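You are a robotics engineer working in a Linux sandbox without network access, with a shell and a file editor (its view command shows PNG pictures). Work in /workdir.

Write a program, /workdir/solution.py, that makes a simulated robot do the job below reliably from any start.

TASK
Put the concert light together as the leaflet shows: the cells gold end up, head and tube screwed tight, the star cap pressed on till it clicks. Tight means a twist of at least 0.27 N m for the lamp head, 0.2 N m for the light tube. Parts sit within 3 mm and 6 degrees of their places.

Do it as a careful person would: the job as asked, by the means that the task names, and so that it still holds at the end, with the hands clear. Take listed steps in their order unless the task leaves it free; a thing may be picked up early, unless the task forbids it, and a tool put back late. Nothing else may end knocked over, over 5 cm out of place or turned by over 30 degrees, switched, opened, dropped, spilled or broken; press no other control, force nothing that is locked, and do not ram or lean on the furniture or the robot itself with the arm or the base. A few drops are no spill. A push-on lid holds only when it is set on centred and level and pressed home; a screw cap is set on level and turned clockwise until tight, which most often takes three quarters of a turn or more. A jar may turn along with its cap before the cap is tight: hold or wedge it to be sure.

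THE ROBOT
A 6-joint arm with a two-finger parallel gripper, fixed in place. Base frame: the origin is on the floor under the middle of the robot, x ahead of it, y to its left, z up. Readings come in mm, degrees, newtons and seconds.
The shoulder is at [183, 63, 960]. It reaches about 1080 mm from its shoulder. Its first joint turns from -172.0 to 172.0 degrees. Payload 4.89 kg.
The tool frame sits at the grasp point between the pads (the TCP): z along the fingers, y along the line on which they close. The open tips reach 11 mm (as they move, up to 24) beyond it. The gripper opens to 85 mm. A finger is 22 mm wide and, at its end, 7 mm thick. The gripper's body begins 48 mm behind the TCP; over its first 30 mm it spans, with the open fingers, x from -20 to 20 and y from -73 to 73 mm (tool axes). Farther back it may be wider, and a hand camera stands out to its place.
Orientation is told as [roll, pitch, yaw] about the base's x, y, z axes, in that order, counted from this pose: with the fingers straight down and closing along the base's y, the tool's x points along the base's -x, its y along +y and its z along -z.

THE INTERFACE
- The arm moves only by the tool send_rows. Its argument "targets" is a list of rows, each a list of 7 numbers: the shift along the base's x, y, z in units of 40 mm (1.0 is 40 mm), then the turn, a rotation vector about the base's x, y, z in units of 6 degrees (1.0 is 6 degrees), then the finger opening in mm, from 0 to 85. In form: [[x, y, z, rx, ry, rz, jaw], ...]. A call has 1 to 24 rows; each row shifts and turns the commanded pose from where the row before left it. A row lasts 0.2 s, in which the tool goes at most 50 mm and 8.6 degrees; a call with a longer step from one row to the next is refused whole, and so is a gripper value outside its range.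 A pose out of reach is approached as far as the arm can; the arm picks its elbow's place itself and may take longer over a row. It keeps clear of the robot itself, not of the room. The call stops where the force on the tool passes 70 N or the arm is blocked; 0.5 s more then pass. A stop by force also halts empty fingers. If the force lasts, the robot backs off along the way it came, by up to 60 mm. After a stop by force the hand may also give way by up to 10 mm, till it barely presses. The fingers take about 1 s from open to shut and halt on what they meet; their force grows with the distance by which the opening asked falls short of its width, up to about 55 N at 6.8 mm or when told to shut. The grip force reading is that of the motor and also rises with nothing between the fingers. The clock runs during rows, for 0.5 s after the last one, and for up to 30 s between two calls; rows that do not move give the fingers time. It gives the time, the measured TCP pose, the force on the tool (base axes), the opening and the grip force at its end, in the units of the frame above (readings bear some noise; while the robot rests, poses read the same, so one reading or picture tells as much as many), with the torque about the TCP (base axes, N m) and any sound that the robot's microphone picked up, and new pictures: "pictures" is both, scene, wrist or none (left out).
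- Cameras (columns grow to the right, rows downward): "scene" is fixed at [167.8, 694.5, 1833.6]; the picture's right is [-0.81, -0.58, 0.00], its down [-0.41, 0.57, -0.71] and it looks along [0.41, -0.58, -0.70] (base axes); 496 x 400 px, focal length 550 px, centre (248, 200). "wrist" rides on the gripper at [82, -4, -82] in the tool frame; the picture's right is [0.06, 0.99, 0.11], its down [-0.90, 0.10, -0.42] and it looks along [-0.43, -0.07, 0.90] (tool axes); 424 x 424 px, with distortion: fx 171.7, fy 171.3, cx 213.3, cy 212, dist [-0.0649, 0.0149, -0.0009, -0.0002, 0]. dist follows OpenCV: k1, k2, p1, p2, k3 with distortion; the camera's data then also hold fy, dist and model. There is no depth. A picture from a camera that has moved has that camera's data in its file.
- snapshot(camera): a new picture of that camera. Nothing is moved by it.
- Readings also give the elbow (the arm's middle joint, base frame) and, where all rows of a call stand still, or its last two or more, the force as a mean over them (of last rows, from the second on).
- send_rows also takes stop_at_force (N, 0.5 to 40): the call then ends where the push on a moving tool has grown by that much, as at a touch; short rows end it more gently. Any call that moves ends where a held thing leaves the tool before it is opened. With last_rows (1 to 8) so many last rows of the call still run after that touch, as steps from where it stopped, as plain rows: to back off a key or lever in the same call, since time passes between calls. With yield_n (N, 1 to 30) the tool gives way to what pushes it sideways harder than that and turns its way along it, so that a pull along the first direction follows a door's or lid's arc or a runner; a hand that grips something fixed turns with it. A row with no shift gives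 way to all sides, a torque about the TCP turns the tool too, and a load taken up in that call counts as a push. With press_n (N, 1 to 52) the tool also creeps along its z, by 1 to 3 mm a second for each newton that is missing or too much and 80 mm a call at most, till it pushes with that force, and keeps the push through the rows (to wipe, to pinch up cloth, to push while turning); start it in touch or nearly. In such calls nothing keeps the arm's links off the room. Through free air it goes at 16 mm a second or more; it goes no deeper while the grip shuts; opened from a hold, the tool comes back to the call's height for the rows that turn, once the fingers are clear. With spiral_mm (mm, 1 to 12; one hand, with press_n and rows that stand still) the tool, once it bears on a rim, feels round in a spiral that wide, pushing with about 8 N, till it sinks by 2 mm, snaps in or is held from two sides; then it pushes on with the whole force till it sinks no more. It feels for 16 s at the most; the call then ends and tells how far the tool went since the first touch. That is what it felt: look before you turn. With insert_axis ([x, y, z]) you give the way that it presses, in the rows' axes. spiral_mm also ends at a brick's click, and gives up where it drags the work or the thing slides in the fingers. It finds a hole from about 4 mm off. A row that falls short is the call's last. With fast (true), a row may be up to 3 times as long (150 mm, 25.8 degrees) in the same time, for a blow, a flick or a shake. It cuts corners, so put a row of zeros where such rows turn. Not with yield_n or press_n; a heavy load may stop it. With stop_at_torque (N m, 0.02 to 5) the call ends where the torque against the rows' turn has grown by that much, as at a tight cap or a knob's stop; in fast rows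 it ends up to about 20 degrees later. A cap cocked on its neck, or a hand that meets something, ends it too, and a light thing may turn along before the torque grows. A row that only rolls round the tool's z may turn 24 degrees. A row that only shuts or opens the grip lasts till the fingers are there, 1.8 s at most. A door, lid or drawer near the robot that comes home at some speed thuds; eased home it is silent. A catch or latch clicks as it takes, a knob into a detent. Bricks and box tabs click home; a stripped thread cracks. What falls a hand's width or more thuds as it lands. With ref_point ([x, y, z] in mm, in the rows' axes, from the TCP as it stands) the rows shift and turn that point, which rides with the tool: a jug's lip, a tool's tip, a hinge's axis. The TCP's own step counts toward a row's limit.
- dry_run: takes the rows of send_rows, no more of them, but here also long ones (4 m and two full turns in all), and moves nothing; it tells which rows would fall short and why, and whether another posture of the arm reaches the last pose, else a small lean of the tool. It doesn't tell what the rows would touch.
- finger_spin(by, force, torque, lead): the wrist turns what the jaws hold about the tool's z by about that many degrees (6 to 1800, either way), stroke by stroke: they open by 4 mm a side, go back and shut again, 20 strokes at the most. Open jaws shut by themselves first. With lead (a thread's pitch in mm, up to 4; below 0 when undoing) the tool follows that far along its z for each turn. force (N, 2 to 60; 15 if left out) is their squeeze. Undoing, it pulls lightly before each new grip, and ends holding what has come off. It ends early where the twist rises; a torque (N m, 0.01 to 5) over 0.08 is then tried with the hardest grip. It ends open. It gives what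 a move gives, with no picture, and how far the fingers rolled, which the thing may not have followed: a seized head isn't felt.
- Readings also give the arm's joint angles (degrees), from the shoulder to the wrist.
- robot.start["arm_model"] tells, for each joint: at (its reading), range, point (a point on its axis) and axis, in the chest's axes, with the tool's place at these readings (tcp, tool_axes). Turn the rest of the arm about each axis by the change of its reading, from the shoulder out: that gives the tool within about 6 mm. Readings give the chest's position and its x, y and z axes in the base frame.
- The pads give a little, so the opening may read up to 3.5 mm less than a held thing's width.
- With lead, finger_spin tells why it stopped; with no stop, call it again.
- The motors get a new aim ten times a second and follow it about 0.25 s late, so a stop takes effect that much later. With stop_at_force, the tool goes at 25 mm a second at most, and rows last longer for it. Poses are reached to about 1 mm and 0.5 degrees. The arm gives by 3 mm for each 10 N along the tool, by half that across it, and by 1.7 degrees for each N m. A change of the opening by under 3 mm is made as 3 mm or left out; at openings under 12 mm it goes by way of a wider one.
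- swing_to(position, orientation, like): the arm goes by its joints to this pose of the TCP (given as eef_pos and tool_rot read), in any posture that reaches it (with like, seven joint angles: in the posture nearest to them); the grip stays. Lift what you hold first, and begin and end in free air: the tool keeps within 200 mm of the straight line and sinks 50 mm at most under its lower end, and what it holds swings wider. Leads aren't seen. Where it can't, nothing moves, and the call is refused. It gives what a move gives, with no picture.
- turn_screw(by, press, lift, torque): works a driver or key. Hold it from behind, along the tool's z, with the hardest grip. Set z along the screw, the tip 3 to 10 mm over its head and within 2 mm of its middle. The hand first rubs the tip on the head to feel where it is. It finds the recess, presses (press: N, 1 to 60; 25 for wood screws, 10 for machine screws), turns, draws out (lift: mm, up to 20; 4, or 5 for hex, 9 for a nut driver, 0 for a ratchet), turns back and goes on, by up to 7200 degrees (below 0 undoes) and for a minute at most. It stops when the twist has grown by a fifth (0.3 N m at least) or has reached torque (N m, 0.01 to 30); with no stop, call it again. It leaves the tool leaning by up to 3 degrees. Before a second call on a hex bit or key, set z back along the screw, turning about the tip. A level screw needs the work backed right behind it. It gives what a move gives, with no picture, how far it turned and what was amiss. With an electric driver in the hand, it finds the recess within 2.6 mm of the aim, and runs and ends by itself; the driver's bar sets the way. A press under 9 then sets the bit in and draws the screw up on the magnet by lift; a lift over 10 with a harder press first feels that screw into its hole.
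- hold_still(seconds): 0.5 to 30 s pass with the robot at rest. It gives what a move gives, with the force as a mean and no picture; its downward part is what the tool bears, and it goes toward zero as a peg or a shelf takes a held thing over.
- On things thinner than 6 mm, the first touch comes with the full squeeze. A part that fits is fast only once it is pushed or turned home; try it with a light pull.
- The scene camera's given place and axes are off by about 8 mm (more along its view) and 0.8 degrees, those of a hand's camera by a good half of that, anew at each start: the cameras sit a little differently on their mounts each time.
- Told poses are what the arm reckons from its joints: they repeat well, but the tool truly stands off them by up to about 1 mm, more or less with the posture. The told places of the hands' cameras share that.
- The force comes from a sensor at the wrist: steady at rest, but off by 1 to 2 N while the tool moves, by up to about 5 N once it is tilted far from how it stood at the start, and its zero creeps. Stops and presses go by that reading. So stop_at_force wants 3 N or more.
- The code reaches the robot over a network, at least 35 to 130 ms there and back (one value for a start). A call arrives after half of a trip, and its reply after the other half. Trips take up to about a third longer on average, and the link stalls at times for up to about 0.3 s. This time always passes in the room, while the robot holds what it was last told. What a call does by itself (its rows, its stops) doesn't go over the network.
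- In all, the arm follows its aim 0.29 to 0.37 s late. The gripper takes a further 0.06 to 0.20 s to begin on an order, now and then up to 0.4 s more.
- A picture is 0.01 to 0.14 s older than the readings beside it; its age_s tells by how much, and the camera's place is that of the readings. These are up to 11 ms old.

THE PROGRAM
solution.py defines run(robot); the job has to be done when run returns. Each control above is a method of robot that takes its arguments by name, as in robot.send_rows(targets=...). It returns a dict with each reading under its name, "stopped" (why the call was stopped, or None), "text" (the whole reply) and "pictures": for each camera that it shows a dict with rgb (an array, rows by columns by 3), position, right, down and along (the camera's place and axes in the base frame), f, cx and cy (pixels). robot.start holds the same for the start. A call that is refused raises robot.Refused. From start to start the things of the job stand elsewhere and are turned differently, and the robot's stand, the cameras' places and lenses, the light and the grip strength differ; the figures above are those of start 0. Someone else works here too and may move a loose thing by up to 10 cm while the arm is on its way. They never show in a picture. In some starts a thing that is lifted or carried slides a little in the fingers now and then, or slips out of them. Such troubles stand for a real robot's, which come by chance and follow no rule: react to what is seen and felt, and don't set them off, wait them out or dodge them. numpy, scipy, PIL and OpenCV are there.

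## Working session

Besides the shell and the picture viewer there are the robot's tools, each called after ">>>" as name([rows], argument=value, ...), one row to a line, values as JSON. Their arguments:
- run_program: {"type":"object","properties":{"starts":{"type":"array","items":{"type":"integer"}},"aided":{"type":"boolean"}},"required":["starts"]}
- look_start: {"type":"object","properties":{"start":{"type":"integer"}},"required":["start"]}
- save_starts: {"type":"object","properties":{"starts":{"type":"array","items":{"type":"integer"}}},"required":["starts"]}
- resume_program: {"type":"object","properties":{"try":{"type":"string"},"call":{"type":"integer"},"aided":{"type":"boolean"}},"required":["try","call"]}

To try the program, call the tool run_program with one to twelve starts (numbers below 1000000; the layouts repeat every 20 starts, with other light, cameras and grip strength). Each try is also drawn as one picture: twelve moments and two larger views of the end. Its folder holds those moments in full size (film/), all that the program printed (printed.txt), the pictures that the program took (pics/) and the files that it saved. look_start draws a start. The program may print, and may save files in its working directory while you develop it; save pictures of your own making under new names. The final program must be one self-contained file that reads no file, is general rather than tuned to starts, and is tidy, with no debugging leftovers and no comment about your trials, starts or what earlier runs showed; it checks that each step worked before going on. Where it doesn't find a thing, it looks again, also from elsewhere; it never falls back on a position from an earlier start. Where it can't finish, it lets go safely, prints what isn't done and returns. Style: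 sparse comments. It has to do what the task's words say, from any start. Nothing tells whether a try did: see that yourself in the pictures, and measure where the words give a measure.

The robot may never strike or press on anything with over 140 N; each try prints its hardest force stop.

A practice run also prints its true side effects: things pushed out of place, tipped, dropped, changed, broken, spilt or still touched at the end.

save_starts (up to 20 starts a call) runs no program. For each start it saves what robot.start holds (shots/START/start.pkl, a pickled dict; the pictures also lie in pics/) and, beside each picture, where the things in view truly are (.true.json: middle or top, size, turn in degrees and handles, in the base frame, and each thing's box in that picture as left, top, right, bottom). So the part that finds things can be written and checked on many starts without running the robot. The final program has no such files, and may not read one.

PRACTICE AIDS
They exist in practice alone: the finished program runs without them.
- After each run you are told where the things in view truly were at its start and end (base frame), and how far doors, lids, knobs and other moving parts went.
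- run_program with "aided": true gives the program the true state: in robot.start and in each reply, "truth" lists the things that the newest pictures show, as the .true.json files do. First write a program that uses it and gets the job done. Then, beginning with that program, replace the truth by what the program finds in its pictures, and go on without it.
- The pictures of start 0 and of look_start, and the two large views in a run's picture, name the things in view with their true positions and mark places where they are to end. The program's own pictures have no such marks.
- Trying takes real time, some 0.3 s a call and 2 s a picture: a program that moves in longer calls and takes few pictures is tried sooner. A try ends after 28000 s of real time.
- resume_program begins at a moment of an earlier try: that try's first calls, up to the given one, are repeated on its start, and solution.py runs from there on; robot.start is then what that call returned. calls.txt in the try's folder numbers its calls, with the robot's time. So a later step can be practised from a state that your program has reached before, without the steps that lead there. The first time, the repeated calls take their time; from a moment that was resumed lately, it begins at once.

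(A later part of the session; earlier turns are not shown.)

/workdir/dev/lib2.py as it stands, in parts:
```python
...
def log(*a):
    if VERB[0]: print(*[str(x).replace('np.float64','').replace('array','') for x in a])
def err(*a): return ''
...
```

```bash
cd /workdir && cat src/f_sight.py
```

```text
ORDER = ["cell 1", "cell 2", "cell 3", "head", "rod", "tube", "cap"]
LOOKOUTS = [(440, -480), (460, -190), (480, 100), (730, 100), (730, -170), (680, -440)]
PLAN = np.moveaxis(np.mgrid[120:1300:3, -930:720:3, 0:1], 0, -1)[:, :, 0].astype(float)
# At scale 1: how high a part stands in its holder, and how deep.
HOLDERS = {"cell": (4.0, 18.0), "rod": (4.0, 18.0), "grip": (4.0, 36.0)}


def glow(views, colours, points):
    """How likely each picture shows one of the colours at the points, and whether it shows them at all."""
    pixels = [view.project(points) for view in views]
    seen = np.array([view.clear(at) for view, at in zip(views, pixels)])
    return seen * [sample(sum(view.colours[c] for c in colours), at) for view, at in zip(views, pixels)], seen


def sharpness(views, points):
    """How well the edges of the table's colour fall together in all pictures, as they do at its height."""
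    blue, seen = glow(views, ["blue"], points)
    slopes = np.nan_to_num(np.gradient(np.where(seen, blue, np.nan), axis=(1, 2)))
    count = np.maximum(seen.sum(0), 2)
    return (slopes.sum(1) ** 2 - (slopes ** 2).sum(1)).sum(0) / count / (count - 1)


def largest(mask):
    labels = cv2.connectedComponents(cv2.morphologyEx(mask.astype(np.uint8), cv2.MORPH_OPEN, np.ones((15, 15))))[1]
    return labels == 1 + np.bincount(labels.ravel(), minlength=2)[1:].argmax()


class Sight:
    """Finds the things in the pictures of the hand's camera."""

    def __init__(self, arm, room):
        self.arm, self.room = arm, room
        self.mount, self.grey, self.scale = np.zeros(6), None, 1.0
        self.bare = None
        self.wood = np.zeros(PLAN.shape[:2], bool)
        self.tower, self.surveys = [], 0

    def look(self):
        self.arm.send([np.zeros(6)])
        return View(self.arm.robot.snapshot(camera="wrist")["pictures"]["wrist"], self.arm, self.mount, self.grey)

    def look_from(self, q):
        self.room.travel(q, 85)
        return self.look()

    def circle(self, point, height):
        """Three pictures from round about, in which the camera's errors cancel."""
        arm = self.arm
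        spot = np.r_[point[:2], height + 50]
        while (arm.posture(pose(spot + UP * 60, 0)) or (0, 0))[1] < 15 and norm(spot[:2]) > 600:
            spot = spot - 10 * heading(bearing(spot))
        square = arm.square(spot)
        poses = [pose(spot, square + angle) for angle in np.copysign(120, arm.q[5] - square) * np.array([1, 0, -1])]
        rise = self.room.lowest(np.linspace(poses[0], poses[2], 13), 85, 16)
        return [self.look_from(shifted(q, UP * rise)) for q in poses]

    def find_table(self, views):
        """Finds the table's height, roughly by the pictures and then by a light touch far from all things."""
        arm, room = self.arm, self.room
        room.table = max(arm.chest[2] - np.arange(100, 350, 8), key=lambda z: sharpness(views, PLAN[::4, ::4] + UP * z).sum())
        self.chart_table(views)
        blue, seen = glow(views, ["blue"], PLAN + UP * room.table)
        empty = cv2.medianBlur(np.uint8(self.bare & (blue.sum(0) > 0.6 * seen.sum(0))), 3)
        gaps = 3 * cv2.distanceTransform(empty, cv2.DIST_L2, 5)
        detours = cKDTree(LOOKOUTS).query(PLAN[..., :2])[0]
        spot = PLAN.reshape(-1, 3)[np.argmax(np.minimum(gaps, 200) - detours / 4 - np.maximum(detours, 130))]
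        room.travel(pose(spot + UP * (room.table + 150), arm.square(spot)), 0)
        arm.move(shifted(arm.q, -UP * 100), step=10, stop_at_force=6)
        if not arm.lower(55):
            raise Setback("the table was not felt")
        log('table', room.table, arm.p[2] - reach_of_tips(0))
        room.table = arm.p[2] - reach_of_tips(0)
        arm.lift(150)
        self.chart_table(views)

    def chart_table(self, views):
        """Notes where the leaflet stands, and where else on the table parts may be."""
        plan = PLAN + UP * self.room.table
        blue = glow(views, ["blue"], plan)[0].max(0) > 0.5
        top = cv2.fillConvexPoly(np.zeros(blue.shape, np.uint8), cv2.convexHull(cv2.findNonZero(largest(blue) * np.uint8(1))), 1)
        leaflet = largest(cv2.erode(top, np.ones((11, 11))) > blue)
        rim = (cv2.dilate(leaflet * np.uint8(1), np.ones((9, 9))) > 0) & (sharpness(views, plan) > 0.03)
        points, middle = plan[rim], plan[leaflet].mean(0)
        normals = heading(np.arange(0.0, 360.0))
        depths = (middle - points) @ normals.T
        votes = np.array([np.convolve(np.histogram(d, 300, (0, 600))[0], [1, 2, 2, 2, 1], "same") for d in depths.T])
        angle, depth = np.unravel_index(votes.argmax(), votes.shape)
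        foot, back = points[abs(depths[:, angle] - 2 * depth - 1) < 6], normals[angle]
        along = np.cross(UP, back)
        left, right = np.percentile((foot - foot.mean(0)) @ along, [0, 100])
        centre, width = foot.mean(0) + along * (left + right) / 2, right - left
        side, slope = np.mgrid[-0.5:0.5:45j, 0:2:61j].reshape(2, -1, 1)
        self.room.fixtures["leaflet"] = centre + width * (side * along + 0.473 * slope * back + 0.651 * (1 - abs(1 - slope)) * UP)
        self.bare = (top > leaflet) & (((plan - centre) @ back < 0) | (abs((plan - centre) @ along) > width / 2))

    def postures(self, kind):
        """The ways in which a part may rest, each as a list of parts with their middles over the origin."""
        lift, sunk = np.multiply(HOLDERS.get(kind, (0, 0)), self.scale)
        part = Part(kind, UP * (self.room.table + lift), UP, self.scale, sunk=sunk)
        yield [part]
        if kind in ("head", "cap"):
            yield [replace(part, foot=part.top, axis=-UP)]
        for floor in {0, lift + sunk} if kind != "grip" else ():
            middle = UP * (self.room.table + floor + part.radius)
            yield [Part(kind, middle - axis * part.length / 2, axis, self.scale) for axis in heading(np.arange(0.0, 360, 12))]

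    def guesses(self, kind, views, area):
        """Parts laid over the blotches of their most telling colour."""
        shifts = np.mgrid[-2:3, -2:3, 0:1].reshape(3, -1).T * (2.0 if kind in ("cell", "rod") else 4.0)
        for models in self.postures(kind):
            first = models[0]
            a, b, _, colour = first.sections[0 if kind == "head" or kind == "cell" and first.lying else -1]
            mark = (max(a, first.sunk) + b) / 2
            odds, seen = glow(views, [colour], PLAN + UP * (first.foot + mark * first.axis))
            share = odds.sum(0) / (seen.sum(0) + 0.5) * area
            labels = cv2.connectedComponents(np.uint8(share > 0.3))[1]
            mass = np.bincount(labels.ravel(), share.ravel() ** 3)[1:]
            for label in 1 + np.argsort(-mass)[:8 if kind == "cell" else 3]:
                centre = PLAN[labels == label].mean(0)
                parts = [replace(m, foot=centre + m.foot * UP - mark * m.axis * (1 - UP)) for m in models]
                scores = np.array([likeness(part, views, shifts) for part in parts])
                i, k = np.unravel_index(scores.argmax(), scores.shape)
                if scores[i, k] > 0.2:
                    yield parts[i].moved(shifts[k])

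    def spot(self, names, views, area):
        """Looks for parts of one kind in an area of the table, and notes those that are there."""
        parts, found = self.room.parts, []
        for name in names:
            parts.pop(name, None)
        for view in views:
            view.blank(self.room.fixtures["leaflet"])
        others = list(parts.values())
        for guess in self.guesses(names[0].split()[0], views, area):
            part, support = fit(guess, views, loose(across=3, up=1.5, swing=5 * guess.lying), 4, others)
            score = likeness(part, views, others=others)[0] + support - ((part.foot - guess.foot)[2] / 14) ** 2
            found.append((score + 0.08 * (part.upright and part.kind != "tube"), part))
        log('   spot', names, [(round(s, 2), p.middle.round(1), p.axis.round(2)) for s, p in sorted(found, key=lambda f: -f[0])[:len(names) + 1]])
        names = list(names)
        for score, part in sorted(found, key=lambda f: -f[0]):
            if names and score > 0.65 and not any(part.overlaps(other) for other in parts.values()):
                parts[names.pop(0)] = part

    def chart_wood(self, views, area):
        """Notes where the rack and the grip's block are."""
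        plan = PLAN + UP * (self.room.table + 22 * self.scale)
        odds, seen = glow(views, ["wood", "gold"], plan)
        self.wood[area] = (odds.sum(0) > 0.6 * seen.sum(0))[area]
        ring = self.room.parts["grip"].foot + heading(np.arange(0, 360, 10)) * 50 * self.scale
        self.room.fixtures["wood"] = np.r_[plan[::2, ::2][self.wood[::2, ::2]], ring + UP * 10, ring + UP * 28]

    def survey(self):
        """Looks over the whole table, from other places each time, for all parts that are not fitted yet."""
        room, views = self.room, []
        height = room.table + 250 if self.surveys % 2 else self.arm.chest[2] + 170
        for place in LOOKOUTS:
            q = pose(np.r_[place, height] + 50 * bool(self.surveys) * heading(100.0 * self.surveys), 0)
            views.append(self.look_from(shifted(q, UP * room.lowest([q], 85, 30))))
        self.surveys += 1
        if not self.tower:
            self.take_bearings(views)
        for name in set(ORDER) - set(self.tower):
            room.parts.pop(name, None)
        self.chart_wood(views, self.bare)
        rack = PLAN[self.wood & ~self.near(room.parts["grip"].foot, 70)]
        if len(rack) and "head" not in self.tower:
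            middle = np.median(rack, axis=0)
            self.spot_missing(("rod", "cell"), self.circle(middle, room.table + 90), self.near(middle, 110))
        self.spot_missing(("head", "tube", "cap", "rod", "cell"), views, self.bare)

    def spot_missing(self, kinds, views, area):
        for kind in kinds:
            names = [name for name in ORDER if name.startswith(kind) and name not in self.room.parts]
            if names:
                self.spot(names, views, area)

    def near(self, point, radius):
        return self.bare & (norm((PLAN - point)[..., :2], axis=2) < radius)

    def take_bearings(self, views):
        """Finds the camera's mount, the table, the grip and the size of the parts."""
        parts = self.room.parts
        self.mount, self.grey = calibrate(views)
        for view in views:
            view.grey = self.grey
            view.remount(self.mount)
        self.find_table(views)
        for _ in range(2):
            self.spot(["grip"], views, self.bare)
            if "grip" not in parts:
                raise Setback("the grip was not found")
            tries = [fit(parts["grip"].moved(UP * rise), views, loose(across=3, up=4), 4) for rise in (-6, 0, 6)]
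            grip = max(tries, key=lambda f: f[1] + likeness(f[0], views)[0])[0]
            self.scale = (grip.top[2] - self.room.table) / (HOLDERS["grip"][0] + grip.length / grip.scale)
        self.spot(["grip"], views, self.bare)
        log('bearings', self.mount, 'scale', round(self.scale, 3), 'table', round(self.room.table, 1))
        self.tower = ["grip"]

    def find(self, name):
        """Measures a loose part from close by; if it isn't where it was, looks over the table again."""
        for attempt in range(4):
            if attempt:
                self.survey()
            last = self.room.parts.get(name)
            if last:
                views = self.circle(last.middle, last.hull[:, 2].max())
                self.spot([name], views, self.near(last.middle, 14 + (last.length / 2 if last.lying else last.radius)))
                self.chart_wood(views, self.near(last.middle, 130))
                part = self.room.parts.get(name)
                if part and norm((part.middle - last.middle)[:2]) < 14:
                    log('found', name, err(self, part))
                    return part
        raise Setback(f"the {name} was not found")

    def still_there(self, part):
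        view = self.look()
        now, support = fit(part, [view], loose(across=3, swing=3 * part.lying), 8)
        log('   still', (now.middle - part.middle) @ view.R, round(support, 2), likeness(part, [view]))
        return norm((now.middle - part.middle) @ view.R / [9, 3.5, 9]) < 1 and support + likeness(now, [view])[0] > 0.5

    def in_hand(self, held):
        """The held part as it now sits in the tool's axes, for it may have slid down."""
        view = self.look()
        part, freedom, fits = held.carried(view.R, view.p), loose(across=0.1, up=3), []
        for drop in (0, 4, 8, 12):
            now, support = fit(part.moved(-UP * drop), [view], freedom, 4)
            fits.append((support + likeness(now, [view])[0] / 2 - abs(now.foot - part.foot)[2] / 150, now))
        score, now = max(fits, key=lambda f: f[0])
        log('   in hand', held.kind, now.foot - part.foot, round(score, 2), err(self, part))
        return held.moved((now.foot - part.foot) * UP @ view.R)

    def inspect(self, expected):
        """Measures the parts of the tower that are given by name; those that aren't seen come back as None."""
        parts = {name: self.room.parts[name] for name in self.tower} | expected
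        views, seen = self.circle(parts["grip"].top, max(p.top[2] for p in parts.values())), {}
        for name, part in expected.items():
            others = [other for key, other in parts.items() if key != name and other.top[2] > part.top[2] - 3]
            spins = (0, 30, 60, 90) if len(parts) == 1 else (0,)
            freedom = loose(across=2, up=2, tilt=0.3, spin=5 * (name == "grip"))
            now, support = max((fit(replace(part, spin=part.spin + spin), views, freedom, 5, others) for spin in spins), key=lambda f: f[1])
            colour = likeness(now, views, others=others)[0]
            log('   inspect', name, now.top - part.top, 'spin', round(now.spin - part.spin), round(support, 2), round(colour, 2), err(self, now))
            seen[name] = now if support > 0.3 and (colour > 0.3 or name == "tube") else None
        return seen
```

```bash
cd /workdir && grep -n -i "inspect\|setback\|seated\|push" runs/095_start7/log.txt | sed 's/np.float64//g; s/array//g' | cut -c1-220
```

```text
20:[74]    inspect grip [-0.76  0.59  2.37] spin -14 0.57 0.74 err [1.1 0.4 1.4] tilt 0
33:[124]    inspect cell 1 [ 0.88 -0.4  -0.78] spin 0 0.6 0.6 err [ 0.5  0.3 -0.4] tilt 0
34:[124]    inspect grip [-0.01  0.    0.03] spin -1 0.54 0.73 err [1.5 0.4 1.5] tilt 0
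47:[171]    inspect cell 2 [-0.15 -0.33 -0.31] spin 0 0.54 0.58 err [ 0.8  0.2 -0.1] tilt 0
48:[171]    inspect grip [ 0.15 -0.17 -0.29] spin 0 0.54 0.63 err [2.  0.2 1.2] tilt 0
61:[225]    inspect cell 3 [ 0.52 -0.85 -0.49] spin 0 0.59 0.56 err [ 1.3 -0.6 -0.7] tilt 0
62:[225]    inspect grip [ 0.31 -0.13 -0.51] spin 4 0.54 0.56 err [1.5 0.1 0.7] tilt 0
80:[345]    inspect head [1.28 0.76 1.18] spin 0 0.59 0.5 err [0.6 0.  0.8] tilt 0
93:[397]    inspect rod [ 1.62 -0.18  0.88] spin 0 0.55 0.94 err [ 0.4  1.2 -0.3] tilt 0
121:[562]    inspect tube [ 1.5  -0.3   2.96] spin 0 0.57 0.28 err [0.7 0.8 2.3] tilt 0
122:[562] SETBACK the tube does not sit in its place
123:[573]    inspect tube [ 1.54 -0.38  2.83] spin 0 0.56 0.27 err [0.8 0.7 2.2] tilt 0
132:[645]    inspect tube [1.23 0.12 2.75] spin 0 0.56 0.27 err [0.5 0.1 2.1] tilt 0
133:[645] SETBACK the tube does not sit in its place
134:[656]    inspect tube [1.04 0.13 2.84] spin 0 0.56 0.27 err [0.2 0.2 2.2] tilt 0
147:[734]    inspect tube [ 1.24 -0.15  2.65] spin 0 0.56 0.28 err [ 0.4 -0.1  2. ] tilt 0
148:[734] SETBACK the tube does not sit in its place
149:[745]    inspect tube [ 1.26 -0.2   2.75] spin 0 0.56 0.27 err [ 0.5 -0.2  2.1] tilt 0
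158:[823]    inspect tube [ 1.25 -0.04  2.93] spin 0 0.55 0.27 err [ 0.4 -0.   2.3] tilt 0
159:[823] SETBACK the tube does not sit in its place
160:[834]    inspect tube [ 1.4  -0.12  2.59] spin 0 0.55 0.27 err [ 0.6 -0.1  2. ] tilt 0
171:[907]    inspect tube [ 0.99 -0.27  2.82] spin 0 0.56 0.28 err [0.2 0.8 2.2] tilt 0
172:[907] SETBACK the tube does not sit in its place
```

```bash
cd /workdir && cat src/a_head.py src/b_arm.py src/c_room.py
```

```text
"""Puts the concert light together: cells, lamp head, glitter rod, light tube, star cap.

Lengths are in mm, angles in degrees. A pose is (x, y, z, lean about x, lean about y, yaw).
"""
from copy import copy
from dataclasses import dataclass, replace
from functools import cached_property
from itertools import product

import cv2
import numpy as np
from numpy.linalg import norm
from scipy.spatial import cKDTree
from scipy.spatial.transform import Rotation

UP = np.array([0.0, 0.0, 1.0])
DOWNWARD = np.diag([-1.0, 1.0, -1.0])


class Setback(Exception):
    """A step went wrong and may be tried again."""


def turn(vector):
    return Rotation.from_rotvec(np.radians(vector)).as_matrix()


def heading(angle):
    angle = np.radians(angle)
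    return np.stack([np.cos(angle), np.sin(angle), 0 * angle], -1)


def bearing(vector):
    return np.degrees(np.arctan2(vector[1], vector[0]))


def wrap(angle, near=0.0, period=360.0):
    return (angle - near + period / 2) % period - period / 2 + near


def unit(vectors):
    return vectors / np.maximum(norm(vectors, axis=-1, keepdims=True), 1e-9)


def pose(point, yaw, pitch=0.0, roll=0.0):
    """A positive pitch raises the camera's side of the hand."""
    lean = pitch * heading(yaw + 90) + roll * heading(yaw)
    return np.array([*point, lean[0], lean[1], yaw], float)


def pose_of(point, R, near_yaw):
    side = np.cross(-UP, R[:, 2])
    lean = unit(side) * np.degrees(np.arctan2(norm(side), -R[2, 2]))
    return np.array([*point, lean[0], lean[1], wrap(bearing(-turn(-lean) @ R[:, 0]), near_yaw)])


def axes(q):
    return turn([q[3], q[4], 0]) @ turn(UP * q[5]) @ DOWNWARD


def shifted(q, shift=(0, 0, 0), yaw=0.0):
    return q + np.array([*shift, 0, 0, yaw])


class Arm:
    """Straight moves, touches and the arm's kinematics."""

    def __init__(self, robot):
        self.robot = robot
        self.model = {k: np.array(v, float) for k, v in robot.start["arm_model"].items()}
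        self.chest = np.array(robot.start["chest position"], float)
        self.jaw = min(85.0, robot.start["opening"])
        self.clicks = 0
        self.read(robot.start)

    def read(self, reply):
        self.stopped, self.opening = reply.get("stopped"), reply["opening"]
        self.clicks += any(line.startswith("heard") and ("snap" in line or "click" in line) for line in reply["text"].splitlines())
        self.force, self.torque, self.joints, self.p = (
            np.array(reply[k], float) for k in ("contact_force", "torque", "joint angles", "eef_pos"))
        self.R = Rotation.from_euler("xyz", reply["tool_rot"], degrees=True).as_matrix() @ DOWNWARD
        self.q = pose_of(self.p, self.R, self.joints[0] - self.joints[6])

    def send(self, steps, **options):
        rows = [[float(v) for v in (*np.divide(s[:3], 40), *np.divide(s[3:], 6), self.jaw)] for s in steps]
        for i in range(0, len(rows), 24):
            self.read(self.robot.send_rows(targets=rows[i:i + 24], **options))
            if self.stopped:
                break
        return self.stopped

    def follow(self, path, rest=1, **options):
        path = [self.q, *path]
        steps = [np.r_[b[:3] - a[:3], Rotation.from_matrix(axes(b) @ axes(a).T).as_rotvec(degrees=True)]
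                 for a, b in zip(path, path[1:])]
        return self.send(steps + [np.zeros(6)] * rest, **options)

    def move(self, goal, step=40.0, **options):
        way = goal - self.q
        n = int(max(norm(way[:3]) / step, (norm(way[3:5]) + abs(way[5])) / 8)) + 1
        return self.follow(np.linspace(self.q, goal, n + 1)[1:], **options)

    def settle(self, goal, within=0.25):
        """The arm stops a little differently each time, so it comes in anew until it stands close enough."""
        for k in range(1, 9):
            error = goal - self.q
            if norm(error[:2]) < within + 0.015 * k and abs(error[2]) < 0.8 and norm(error[3:5]) < 0.45:
                break
            aim = self.q + error / (1 if norm(error[:3]) > 1.2 else k)
            self.follow([shifted(aim, UP * 2 + heading(130.0 * k), 2), aim], rest=2)

    def lower(self, depth, step=2.5, force=5):
        n = int(depth / step) + 1
        return self.send([np.r_[-UP * depth / n, 0, 0, 0]] * n + [np.zeros(6)], stop_at_force=force)

    def lift(self, height, step=20.0):
        n = int(height / step) + 1
        return self.send([np.r_[UP * height / n, 0, 0, 0]] * n + [np.zeros(6)])

    def roll(self, angle, rate=20.0, **options):
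        """Turns about the tool's own axis, clockwise from above where the angle is positive."""
        n = max(1, int(np.ceil(abs(angle) / rate)))
        return self.send([np.r_[0, 0, 0, self.R[:, 2] * angle / n]] * n, **options)

    def grip(self, jaw):
        self.jaw = float(np.clip(jaw, 0, 85))
        self.send([np.zeros(6)])

    def press(self, force, rows=6, **options):
        return self.send([np.zeros(6)] * rows, press_n=force, **options)

    def feel(self, readings=3):
        """Force and torque, each as a mean."""
        felt = []
        for _ in range(readings):
            self.read(self.robot.hold_still(seconds=0.5))
            felt.append([self.force, self.torque])
        return np.mean(felt, axis=0)

    def ease(self, zero):
        """Backs off by the arm's own give until it hardly pushes any more."""
        for _ in range(4):
            push = (self.force - zero) @ self.R
            if norm(push) < 4:
                break
            self.send([np.r_[self.R @ (push * [0.15, 0.15, 0.33]), 0, 0, 0], np.zeros(6)])

    def square(self, point):
        """The yaw that puts the last joint in the middle of its range."""
        way = (point[:3] - self.chest - self.model["point"][0])[:2]
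        offset = (self.model["tcp"] - self.model["point"][0]) @ self.model["axis"][1]
        return bearing(way) - np.degrees(np.arcsin(min(1.0, offset / norm(way))))

    def chain(self, joints):
        R, t, points, spindles = np.eye(3), self.chest, [], []
        for point, axis, angle in zip(self.model["point"], self.model["axis"], joints - self.model["at"]):
            points.append(R @ point + t)
            spindles.append(R @ axis)
            R = R @ turn(axis * angle)
            t = points[-1] - R @ point
        return np.array(points), np.array(spindles), R @ self.model["tcp"] + t, R @ self.model["tool_axes"].T

    def posture(self, q):
        """The joints' places at a pose and the least room left in their ranges, or None if out of reach."""
        first = self.square(q)
        joints = np.array([first, 10, 0, 105, 115, 90, first - q[5]])
        for _ in range(30):
            points, spindles, p, R = self.chain(joints)
            error = np.r_[(q[:3] - p) / 300, Rotation.from_matrix(axes(q) @ R.T).as_rotvec()]
            if norm(error) < 0.003:
                room = np.minimum(joints - self.model["range"][:, 0], self.model["range"][:, 1] - joints)
                room[2] = 70 - abs(joints[5] - 90)
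                return points, room.min()
            J = np.r_[np.cross(spindles, p - points).T / 300, spindles.T]
            change = np.degrees(J.T @ np.linalg.solve(J @ J.T + 1e-3 * np.eye(6), error))
            joints = joints + change * min(1.0, 20 / np.abs(change).max())
        return None


def reach_of_tips(opening):
    return float(np.interp(opening, [0, 20, 40, 60, 85], [23.5, 23.2, 21.8, 18.5, 11]))


def hand_boxes(opening):
    """The least and greatest corners, in tool axes, of the fingers, their links, the palm, wrist and camera."""
    half, tip = opening / 2, reach_of_tips(opening)
    finger = [(-11, 11, half, half + 8, tip - 16, tip), (-13, 13, half, half + 17, tip - 38, tip - 16),
              (-20, 20, half, half + 34, -48, tip - 38)]
    boxes = np.array(finger + [(a, b, -d, -c, e, f) for a, b, c, d, e, f in finger]
                     + [(-20, 20, -73, 73, -80, -44), (-62, 42, -45, 45, -200, -72), (40, 112, -28, 28, -125, -64)])
    return boxes[:, 0::2], boxes[:, 1::2]


class Room:
    """What stands on the table, as points that the hand and arm keep away from."""

    def __init__(self, arm):
        self.arm = arm
        self.table = 0.0
        self.fixtures = {"floor": np.zeros((1, 3))}
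        self.parts = {}

    def cloud(self, ignore=()):
        return np.concatenate([*self.fixtures.values(), *(p.hull for name, p in self.parts.items() if name not in ignore)])

    def clearance(self, q, opening, ignore=(), load=None):
        R, (low, high) = axes(q), hand_boxes(opening)
        cloud = self.cloud(ignore)
        local = (cloud - q[:3]) @ R
        local = local[norm(local + [0, 0, 80], axis=1) < 200, None]
        gaps = [norm(np.maximum(0, np.maximum(low - local, local - high)), axis=2).min(initial=60),
                q[2] + np.minimum(low * R[2], high * R[2]).sum(1)[6:].min() - self.table]
        posture = self.arm.posture(q)
        if posture is None or posture[1] < 3:
            return -1.0
        elbow, wrist, offset = posture[0][3:6]
        centre = q[:3] - 242 * R[:, 2]
        links = np.concatenate([np.linspace(elbow, wrist, 10), np.linspace(wrist, offset, 4),
                                np.linspace(offset, centre, 4)])
        tree = cKDTree(cloud)
        gaps += [tree.query(links)[0].min() - 62, links[:, 2].min() - 62 - self.table]
        if load is not None:
            load = load @ R.T + q[:3]
            gaps += [tree.query(load)[0].min(), load[:, 2].min() - self.table]
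        return min(gaps)

    def lowest(self, poses, opening, gap, load=None):
        """By how much these poses have to be raised for all of them to keep that gap."""
        for rise in range(0, 400, 10):
            if all(self.clearance(shifted(q, UP * rise), opening, (), load) >= gap for q in poses):
                return rise
        raise Setback("found no free way for the arm")

    def travel(self, goal, jaw=None, load=None):
        """Goes up, across on the lowest free slope, and down to a pose."""
        arm = self.arm
        jaw = arm.jaw if jaw is None else jaw
        way = goal - arm.q
        share = np.linspace(0, 1, int(norm(way[:2]) / 20 + norm(way[3:]) / 12) + 2)
        path = arm.q + share[:, None] * way
        path[1:-1, 2] = np.maximum(path[1:-1, 2], self.table + 85)
        floor = path[:, 2] + [self.lowest([q], max(jaw, arm.opening), 14, load) for q in path]
        starts = floor[0] + np.arange(0, 400, 10)
        ends = np.max((floor[1:] - np.outer(starts, 1 - share[1:])) / share[1:], axis=1)
        k = np.argmin(starts + ends + 0.5 * abs(starts - ends))
        start, end = path[0], path[-1]
        start[2], end[2] = starts[k], ends[k]
        legs = [start] * bool(start[2] > arm.p[2] + 3) + [end] + [goal] * bool(end[2] > goal[2] + 0.5)
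        for leg in legs:
            if leg is end:
                arm.jaw = jaw
            if arm.move(leg, step=40 if load is None else 30):
                raise Setback(f"the arm was stopped on its way ({arm.stopped})")
```

```bash
cd /workdir && cat src/d_part.py src/e_view.py; cat dev/hooks.py; cat build.sh
```

```text
# At scale 1, from the foot up: where each section ends, its radius and its colour.
SECTIONS = {"cell": [(32.7, 5.05, "green"), (43.0, 5.05, "gold")],
            "rod": [(95.0, 7.7, "purple")],
            "head": [(34.0, 18.85, "pink"), (44.0, 13.5, "grey")],
            "tube": [(16.2, 16.8, "grey"), (108.0, 16.8, "lilac")],
            "cap": [(6.2, 13.3, "pink"), (17.5, 16.7, "pink")],
            "grip": [(79.6, 16.5, "grey"), (90.0, 15.6, "black")]}
# The holes in a part's top: how many, how far off its axis, and their radius.
HOLES = {"grip": (3, 7.5, 5.35), "head": (1, 0.0, 8.2), "tube": (1, 0.0, 14.2)}


@dataclass
class Part:
    kind: str
    foot: np.ndarray
    axis: np.ndarray
    scale: float
    spin: float = 0.0
    sunk: float = 0.0

    @property
    def sections(self):
        ends = [0.0] + [s[0] * self.scale for s in SECTIONS[self.kind]]
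        clear = self.kind == "tube" and not self.lying
        return [(a, b, s[1] * self.scale, "clear" if clear else s[2]) for a, b, s in zip(ends, ends[1:], SECTIONS[self.kind])]

    @property
    def length(self):
        return self.sections[-1][1]

    @property
    def radius(self):
        return max(s[2] for s in self.sections)

    @property
    def top(self):
        return self.foot + self.axis * self.length

    @property
    def middle(self):
        return self.foot + self.axis * self.length / 2

    @property
    def lying(self):
        return abs(self.axis[2]) < 0.5

    @property
    def upright(self):
        return self.axis[2] > 0.5

    def around(self, angles):
        u = unit(np.cross(UP if self.lying else [0, 1, 0], self.axis))
        return heading(angles)[..., :2] @ [u, np.cross(self.axis, u)]

    def holes(self):
        count, off, _ = HOLES.get(self.kind, (0, 0, 0))
        return self.top + self.around(self.spin + 120.0 * np.arange(count)) * off * self.scale

    @cached_property
    def hull(self):
        ring = self.around(np.arange(0, 360, 20)) * self.radius
        return (np.linspace(self.foot, self.top, int(self.length / 7) + 2)[:, None] + ring).reshape(-1, 3)

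    def overlaps(self, other):
        own, others = (np.linspace(p.foot, p.top, 9)[2:-2, :2] for p in (self, other))
        return norm(own[:, None] - others, axis=2).min() < 0.7 * (self.radius + other.radius)

    def moved(self, shift):
        return replace(self, foot=self.foot + shift)

    def carried(self, R, p):
        return replace(self, foot=R @ self.foot + p, axis=R @ self.axis)

    def varied(self, change):
        """Shifted, tilted about its middle, spun and scaled."""
        axis, scale = turn(change[3:6]) @ self.axis, self.scale + change[7]
        foot = self.middle + change[:3] - axis * self.length / 2 * scale / self.scale
        return replace(self, foot=foot, axis=axis, scale=scale, spin=self.spin + change[6])

    def outline(self, eye):
        """Points on the rims and flanks as seen from there, and the way that the edge runs at each."""
        off = np.cross(self.axis, np.cross(eye - self.foot, self.axis))
        rims = [(centre, HOLES[self.kind][2] * self.scale) for centre in self.holes()]
        points, ways = [], []
        for a, b, radius, _ in self.sections:
            rims += [(self.foot + self.axis * h, radius) for h in (a, b)]
            near = min(0.9, radius / norm(off))
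            heights = np.linspace(a, b, int((b - a) / self.scale / 2.5 + 2.1))[1:-1, None]
            for side in (-1, 1):
                out = near * unit(off) + side * np.sqrt(1 - near ** 2) * np.cross(self.axis, unit(off))
                points.append(self.foot + radius * out + heights * self.axis)
                ways.append(self.axis + 0 * heights)
        for centre, radius in rims:
            out = self.around(np.linspace(0, 360, int(2 * radius / self.scale + 10.15), endpoint=False))
            points.append(centre + radius * out)
            ways.append(np.cross(self.axis, out))
        return np.concatenate(points), np.concatenate(ways)

    def covers(self, points, eye, margin):
        """For each section, which of the points it hides from the eye."""
        start, way = points - self.foot, unit(eye - points)
        height, climb = start @ self.axis, way @ self.axis + 1e-9
        start, way = start - np.outer(height, self.axis), way - np.outer(climb, self.axis)
        nearest = -(start * way).sum(1) / ((way * way).sum(1) + 1e-9)
        hidden = []
        for a, b, radius, _ in self.sections:
            low, high = np.sort([(max(a, self.sunk) - height) / climb, (b - height) / climb], axis=0)
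            t = np.clip(nearest, np.maximum(low, 0), high)
            hidden.append((b > self.sunk) & (high > 0.3) & (norm(start + t[:, None] * way, axis=1) < radius + margin))
        return np.array(hidden)

    def patches(self, eye):
        """Points across the part's picture and just round it, each with the section that shows there, or -1."""
        way = unit(self.middle - eye)
        across = unit(np.cross(way, self.axis))
        wide, long, step = self.radius + 6, self.radius + self.length / 2 + 6, np.sqrt(self.radius * self.length) / 8
        grid = np.mgrid[-wide:wide:step, -long:long:step].reshape(2, -1).T
        points = self.middle + grid @ [across, np.cross(way, across)]
        behind = eye + 3 * (points - eye)
        inside = self.covers(behind, eye, -0.8)
        farness = [abs((a + b) / 2 - (eye - self.foot) @ self.axis) for a, b, _, _ in self.sections]
        section = np.where(inside.any(0), np.where(inside.T, farness, np.inf).argmin(1), -1)
        gap = cKDTree(grid[section >= 0]).query(grid)[0]
        kept = (gap == 0) | (abs(gap - 3 - step) <= step / 2)
        return points[kept], section[kept]


# Edges of a wide open finger, its link and the palm, in tool axes.
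FINGER_EDGES = [((-10.9, 42.7, -23.5), (-10.9, 42.7, 4.5)), ((10.25, 43.5, 8.6), (10.25, 47.5, 8.95)),
                ((11.05, 49.2, -24.0), (11.05, 49.2, -6.0)), ((11.15, 43.95, -23.0), (11.15, 43.95, 6.0)),
                ((11.55, 44.7, -26.8), (11.55, 47.6, -26.8)), ((-5.9, 42.7, 11.2), (6.1, 42.4, 10.55)),
                ((10.7, 8.5, -48.6), (10.7, 14.0, -48.6)), ((17.35, 44.5, -49.4), (17.35, 39.1, -55.8))]
# Middle and spread of each colour, as logarithms: red to blue, green to both, brightness to that of the table.
TONES = {"blue": ((-0.37, 0.03, 0.0), (0.09, 0.05, 0.5)), "wood": ((0.56, 0.1, 0.05), (0.18, 0.12, 0.45)),
         "pink": ((0.27, -0.33, 0.1), (0.12, 0.08, 0.5)), "purple": ((-0.25, -0.4, 0.1), (0.12, 0.1, 0.4)),
         "lilac": ((-0.03, -0.05, 0.55), (0.05, 0.025, 0.25)), "grey": ((0.03, 0.02, 0.25), (0.08, 0.03, 0.4)),
         "black": ((-0.04, 0.0, -0.95), (0.14, 0.06, 0.35)), "green": ((0.3, 0.5, -0.6), (0.3, 0.13, 0.45)),
         "gold": ((1.35, 0.35, -0.25), (0.45, 0.16, 0.45))}


def sample(image, pixels, how=cv2.INTER_LINEAR):
    grid = pixels.reshape(-1, *pixels.shape[-2:]).astype(np.float32)
    return cv2.remap(image, grid, None, how).reshape(pixels.shape[:-1] + image.shape[2:])


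class View:
    """A picture of the hand's camera and the place from which it was taken."""

    def __init__(self, picture, arm, mount, grey):
        self.rgb = np.ascontiguousarray(picture["rgb"], np.uint8)
        self.K = np.array([[picture["f"], 0, picture["cx"]], [0, picture["fy"], picture["cy"]], [0, 0, 1]])
        self.dist = np.array(picture["dist"], float)
        self.told = np.array(picture["position"], float)
        self.told_frame = Rotation.from_matrix([picture[k] for k in ("right", "down", "along")]).as_matrix()
        self.p, self.R, self.opening, self.grey = arm.p, arm.R, arm.opening, grey
        self.remount(mount)

    def remount(self, mount):
        self.eye = self.told + mount[:3] @ self.told_frame
        self.frame = turn(mount[3:]).T @ self.told_frame
        self.free = np.ones(self.rgb.shape[:2], np.float32)
        for low, high in list(zip(*hand_boxes(self.opening)))[:6] + [((5, -73, -80), (38, 73, -46))]:
            self.blank(np.array(list(product(*zip(low, high)))) @ self.R.T + self.p)

    def blank(self, points):
        cv2.fillConvexPoly(self.free, cv2.convexHull(self.project(points).round().astype(np.int32)), 0)

    def project(self, points):
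        x, y, z = np.moveaxis((points - self.eye) @ self.frame.T, -1, 0)
        z = np.maximum(z, np.hypot(x, y) / 2.2 + 1e-6)
        x, y = x / z, y / z
        k1, k2, p1, p2, k3 = self.dist
        r = x * x + y * y
        k = 1 + r * (k1 + r * (k2 + r * k3)) + 2 * (p1 * y + p2 * x)
        return np.stack([x * k + p2 * r, y * k + p1 * r], -1) * self.K.diagonal()[:2] + self.K[:2, 2]

    def clear(self, pixels):
        return sample(self.free, pixels) > 0.99

    def edges(self, pixels, normals, reach):
        """The colour edges across a line of points: at which point, how far off it, how strong."""
        steps = np.arange(-reach - 1, reach + 1.01, 0.5)
        strip = sample(self.smooth, pixels[:, None] + steps[:, None] * normals[:, None], cv2.INTER_CUBIC)
        slope = norm(strip[:, 2:] - strip[:, :-2], axis=2)
        i, k = np.nonzero((slope[:, 1:-1] > slope[:, :-2]) & (slope[:, 1:-1] >= slope[:, 2:]))
        before, peak, after = slope[i, k], slope[i, k + 1], slope[i, k + 2]
        offset = steps[k + 2] + 0.25 * (after - before) / (2 * peak - before - after)
        contrast = (peak / (strip[i, k + 2].mean(1) + 40) / 0.13) ** 2
        return i, offset, contrast / (1 + contrast)

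    @cached_property
    def smooth(self):
        return cv2.GaussianBlur(self.rgb.astype(np.float32), (0, 0), 0.7)

    @cached_property
    def colours(self):
        """For each colour, how likely each pixel is to have it."""
        red, green, blue = np.moveaxis(np.log((self.smooth + 2) / self.grey), -1, 0)
        tone = np.stack([red - blue, green - (red + blue) / 2, np.log(self.smooth.mean(2) + 2)], -1)
        bluish = (tone[..., 0] < -0.18) & (tone[..., 1] > -0.18) & (tone[..., 2] > 3.6) & (self.free > 0)
        table = np.median(np.r_[tone[bluish], [[-0.37, 0.03, 4.5]] * 500], axis=0)
        middles = {name: np.add(middle, [0, 0, table[2]]) for name, (middle, _) in TONES.items()} | {"blue": table}
        odds = np.array([(1 + (((tone - middles[k]) / TONES[k][1]) ** 2).sum(2) / 8) ** -5.5 for k in TONES], np.float32)
        odds = dict(zip(TONES, odds / (odds.sum(0) + 1e-3)))
        # Seen through the standing tube, the table is only a little redder than round about.
        tint = (tone - table) @ [0.5, -1, 0] * 400 + 128
        tint -= cv2.medianBlur(np.where(odds["blue"] > 0.9, tint, 128).clip(0, 255).astype(np.uint8), 91)
        clear = np.float32(np.clip(tint / 24 - 0.5, 0, 1) * (odds["blue"] + odds["grey"] + odds["lilac"]))
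        return odds | {"clear": 0.8 * clear, "lilac": (clear + odds["lilac"]) / 2}


def calibrate(views):
    """Finds how the camera truly sits on the hand, and how it shows grey, by the open fingers."""
    view = copy(views[0])
    view.remount(np.zeros(6))
    view.smooth = np.mean([v.smooth for v in views], axis=0)
    ends = np.concatenate([np.multiply(FINGER_EDGES, [1, side, 1]) for side in (1, -1)]) @ view.R.T + view.p
    edges = [np.linspace(a, b, int(norm(b - a)) + 2) for a, b in ends]
    points, ahead = np.concatenate([e[:-1] for e in edges]), np.concatenate([e[1:] for e in edges])
    slope = cv2.GaussianBlur(np.hypot(*np.gradient(np.log(view.smooth.mean(2) + 20))), (0, 0), 1.0)
    shifts = np.mgrid[-14:15, -14:15, -22:23:2].reshape(3, -1).T
    best = sample(slope, view.project(points[::2] - (shifts @ view.frame)[:, None])).sum(1).argmax()
    mount = np.r_[shifts[best], 0.0, 0.0, 0.0]

    def lines(view, change):
        view.remount(mount + change)
        return view.project(points), view.project(ahead)

    for reach in (3, 1.5):
        mount = mount + snap([view], lines, lambda *_: np.ones(len(points), bool), np.diag([3, 3, 3, 0.5, 0.5, 0.5]), reach)[0]
    strips = np.linspace([[11, 46.5, -23], [11, -46.5, -23]], [[11, 46.5, 4], [11, -46.5, 4]], 20) @ view.R.T + view.p
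    return mount, np.median(sample(view.smooth, view.project(strips)), axis=0).mean(0)


def snap(views, lines, shown, freedom, reach):
    """Fits drawn lines to the edges in pictures. Gives the change and the share of the lines that lies on an edge.

    lines(view, change) gives pixels and their neighbours along the lines; each row of freedom is a likely change.
    """
    x = np.zeros(len(freedom))
    for widths in (np.geomspace(reach / 2, 0.6, 12), [0.8, 0.6, 0.5, 0.5, 0.5]):
        slopes, found, count = [], [], 0
        for view in views:
            pixels, ahead = lines(view, x @ freedom)
            seen = shown(view, x @ freedom)
            normals = unit(ahead - pixels)[:, ::-1] * [1, -1]
            if seen.any():
                i, offset, strength = view.edges(pixels[seen], normals[seen], 2 * widths[0] + 0.5)
                found.append((i + count, offset, strength))
                slopes.append([((lines(view, x @ freedom + row / 20)[0] - pixels) * normals).sum(1)[seen] * 20 for row in freedom])
                count += seen.sum()
        if count < 20:
            return x @ freedom, 0.0
        i, offset, strength = (np.concatenate(c) for c in zip(*found))
        J, step = np.hstack(slopes).T[i], 0 * x
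        for width in widths:
            weight = strength * np.exp(-0.5 * ((offset - J @ step) / width) ** 2)
            weight /= np.bincount(i, weight)[i] + 0.25
            step = np.linalg.solve((J.T * weight) @ J + np.eye(len(x)), J.T @ (weight * offset) - x)
        x = x + step
    return x @ freedom, weight.sum() / count


def fit(part, views, freedom, reach=6, others=()):
    def lines(view, change):
        points, ways = part.varied(change).outline(view.eye)
        return view.project(points), view.project(points + 0.2 * ways)

    def shown(view, change):
        now = part.varied(change)
        points = now.outline(view.eye)[0]
        hidden = now.covers(points, view.eye, -0.15).any(0) | ((points - now.foot) @ now.axis < now.sunk - 0.01)
        for other in others:
            hidden |= other.covers(points, view.eye, 0.8).any(0)
        return ~hidden & view.clear(view.project(points))

    for reach in (reach, 2):
        change, support = snap(views, lines, shown, freedom, reach)
        part = part.varied(change)
    return part, support


def loose(across=0.0, up=0.0, tilt=0.0, swing=0.0, spin=0.0, scale=0.0):
    rows = np.diag([across, across, up, tilt, tilt, swing, spin, scale])
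    return rows[rows.any(1)]


def likeness(part, views, shifts=np.zeros((1, 3)), others=()):
    """How well the pictures' colours agree with the part, at each shift of it."""
    total, count = 0.0, 1e-9
    for view in views:
        points, section = part.patches(view.eye)
        pixels = view.project(points + shifts[:, None])
        seen = view.clear(pixels)
        for other in others:
            seen &= ~other.covers(points, view.eye, 0.8).any(0)
        for k, (_, _, _, colour) in enumerate(part.sections):
            own = np.mean(section[section >= 0] == k) * (colour != "grey")
            total += (sample(view.colours[colour], pixels) * seen) @ ((section == k) - 0.7 * own * (section < 0))
        count += (0.95 * seen + 0.05) @ (section >= 0)
    return total / count



# ---- development hooks ----
import pickle as _pk, sys as _sys, time as _time, traceback as _tb
np.set_printoptions(precision=2, suppress=True, linewidth=200)
_LOG = open('log.txt', 'w'); _CALLS = open('moves.txt', 'w')
def log(*a):
    print(f'[{_Spy.n}]', *a, file=_LOG, flush=True)
_NAMES = {'cell': 'slim cell', 'rod': 'glitter rod', 'head': 'lamp head', 'tube': 'light tube', 'cap': 'star cap', 'grip': 'light grip'}
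def err(sight, part):
    T = [t for t in _Spy.truth or [] if t['name'] == _NAMES[part.kind]]
    if not T: return ''
    t = min(T, key=lambda t: norm(t['centre'] - part.middle))
    return 'err %s tilt %d' % ((part.middle - t['centre']).round(1), t['tilt'])
def rel(arm, kind):
    if not _Spy.truth: return ''
    names = {'head': ('lamp head', 'light grip'), 'tube': ('light tube', 'lamp head')}[kind]
    T = {t['name']: t for t in arm.robot._r.snapshot(camera='wrist').get('truth') or []}
    _Spy.n += 1
    if not all(n in T for n in names): return 'rel ?'
    return 'rel %d low %d' % (wrap(T[names[0]]['yaw'] - T[names[1]]['yaw']), T[names[1]]['yaw'])
_MODEL = {'at': [-2.1, 2.77, 0.0, 91.45, 94.26, 90.01, -2.01], 'range': [[-170.0, 170.0], [-95.0, 112.0], [0.0, 0.0], [2.0, 164.0], [-66.0, 273.0], [-170.0, 170.0], [-175.0, 175.0]], 'point': [[60.0, 0.0, 0.0], [65.1, 137.9, 0.0], [65.1, 137.9, 0.0], [80.8, 6.2, 424.5], [471.4, -8.1, 395.7], [476.1, 118.8, 395.7], [576.1, 115.1, 295.7]], 'axis': [[0.0, 0.0, 1.0], [0.0367, 0.9993, 0.0], [0.0, 0.0, 0.0], [0.0367, 0.9993, 0.0], [-0.0367, -0.9993, 0.0], [-0.9993, 0.0367, -0.0008], [0.0008, -0.0002, -1.0]], 'slides': [False, False, False, False, False, False, False], 'tcp': [576.2, 115.1, 153.7], 'tool_axes': [[-1.0, 0.0016, -0.0008], [0.0016, 1.0, -0.0002], [0.0008, -0.0002, -1.0]]}
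class _Spy:
    n = 0; truth = None
    def __init__(s, r):
        s._r = r; s.start = dict(r.start); s.start.setdefault('arm_model', _MODEL); s.Refused = r.Refused; s.last = r.start; s.k = 0
    def __getattr__(s, name):
        f = getattr(s._r, name)
        def call(**kw):
            r = f(**kw); _Spy.n += 1
            st = [fr.name for fr in _tb.extract_stack() if fr.filename == _tb.extract_stack()[-1].filename or True]
            st = [n for n in st[st.index('run') + 2:-1] if n not in ('send', 'look', 'attempt', 'look_from', '<lambda>', '<listcomp>')]
            if 'eef_pos' in r:
                s.last = r
                extra = [l[:90] for l in r['text'].split('\n') if l.split(':')[0] not in ('time', 'eef_pos', 'tool_rot', 'contact_force', 'torque', 'opening', 'grasp_force', 'joint angles', 'elbow', 'chest position', 'chest axes', 'mean force', "joints allow a turn about the tool's z of")]
                print(_Spy.n, '.'.join(st), r['time'], r['eef_pos'], r['tool_rot'], 'F', r['contact_force'], 'T', r['torque'], 'o', r['opening'], extra or '', file=_CALLS, flush=True)
                for l in extra:
                    if l.startswith('heard'): log('   ', l)
            if 'wrist' in (r.get('pictures') or {}):
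                _pk.dump(dict(pic=r['pictures']['wrist'], p=np.array(s.last['eef_pos']), R=Rotation.from_euler('xyz', s.last['tool_rot'], degrees=True).as_matrix() @ DOWNWARD,
                              truth=r.get('truth'), opening=s.last['opening'], stack=st, call=_Spy.n), open(f"{s.k:03d}_{'.'.join(st[:3])}.pkl", 'wb'))
                s.k += 1
                _Spy.truth = r.get('truth')
            return r
        return call
_run = run
def run(robot):
    t = _time.process_time()
    try:
        _run(_Spy(robot))
    finally:
        log('cpu', round(_time.process_time() - t))
#!/bin/bash
# build.sh dev|final
cd /workdir
if [ "$1" = final ]; then cat src/[a-g]_*.py | grep -v '^ *log(' > solution.py; else cat src/[a-g]_*.py $2 dev/hooks.py > solution.py; fi
python -m py_compile solution.py && wc solution.py
```

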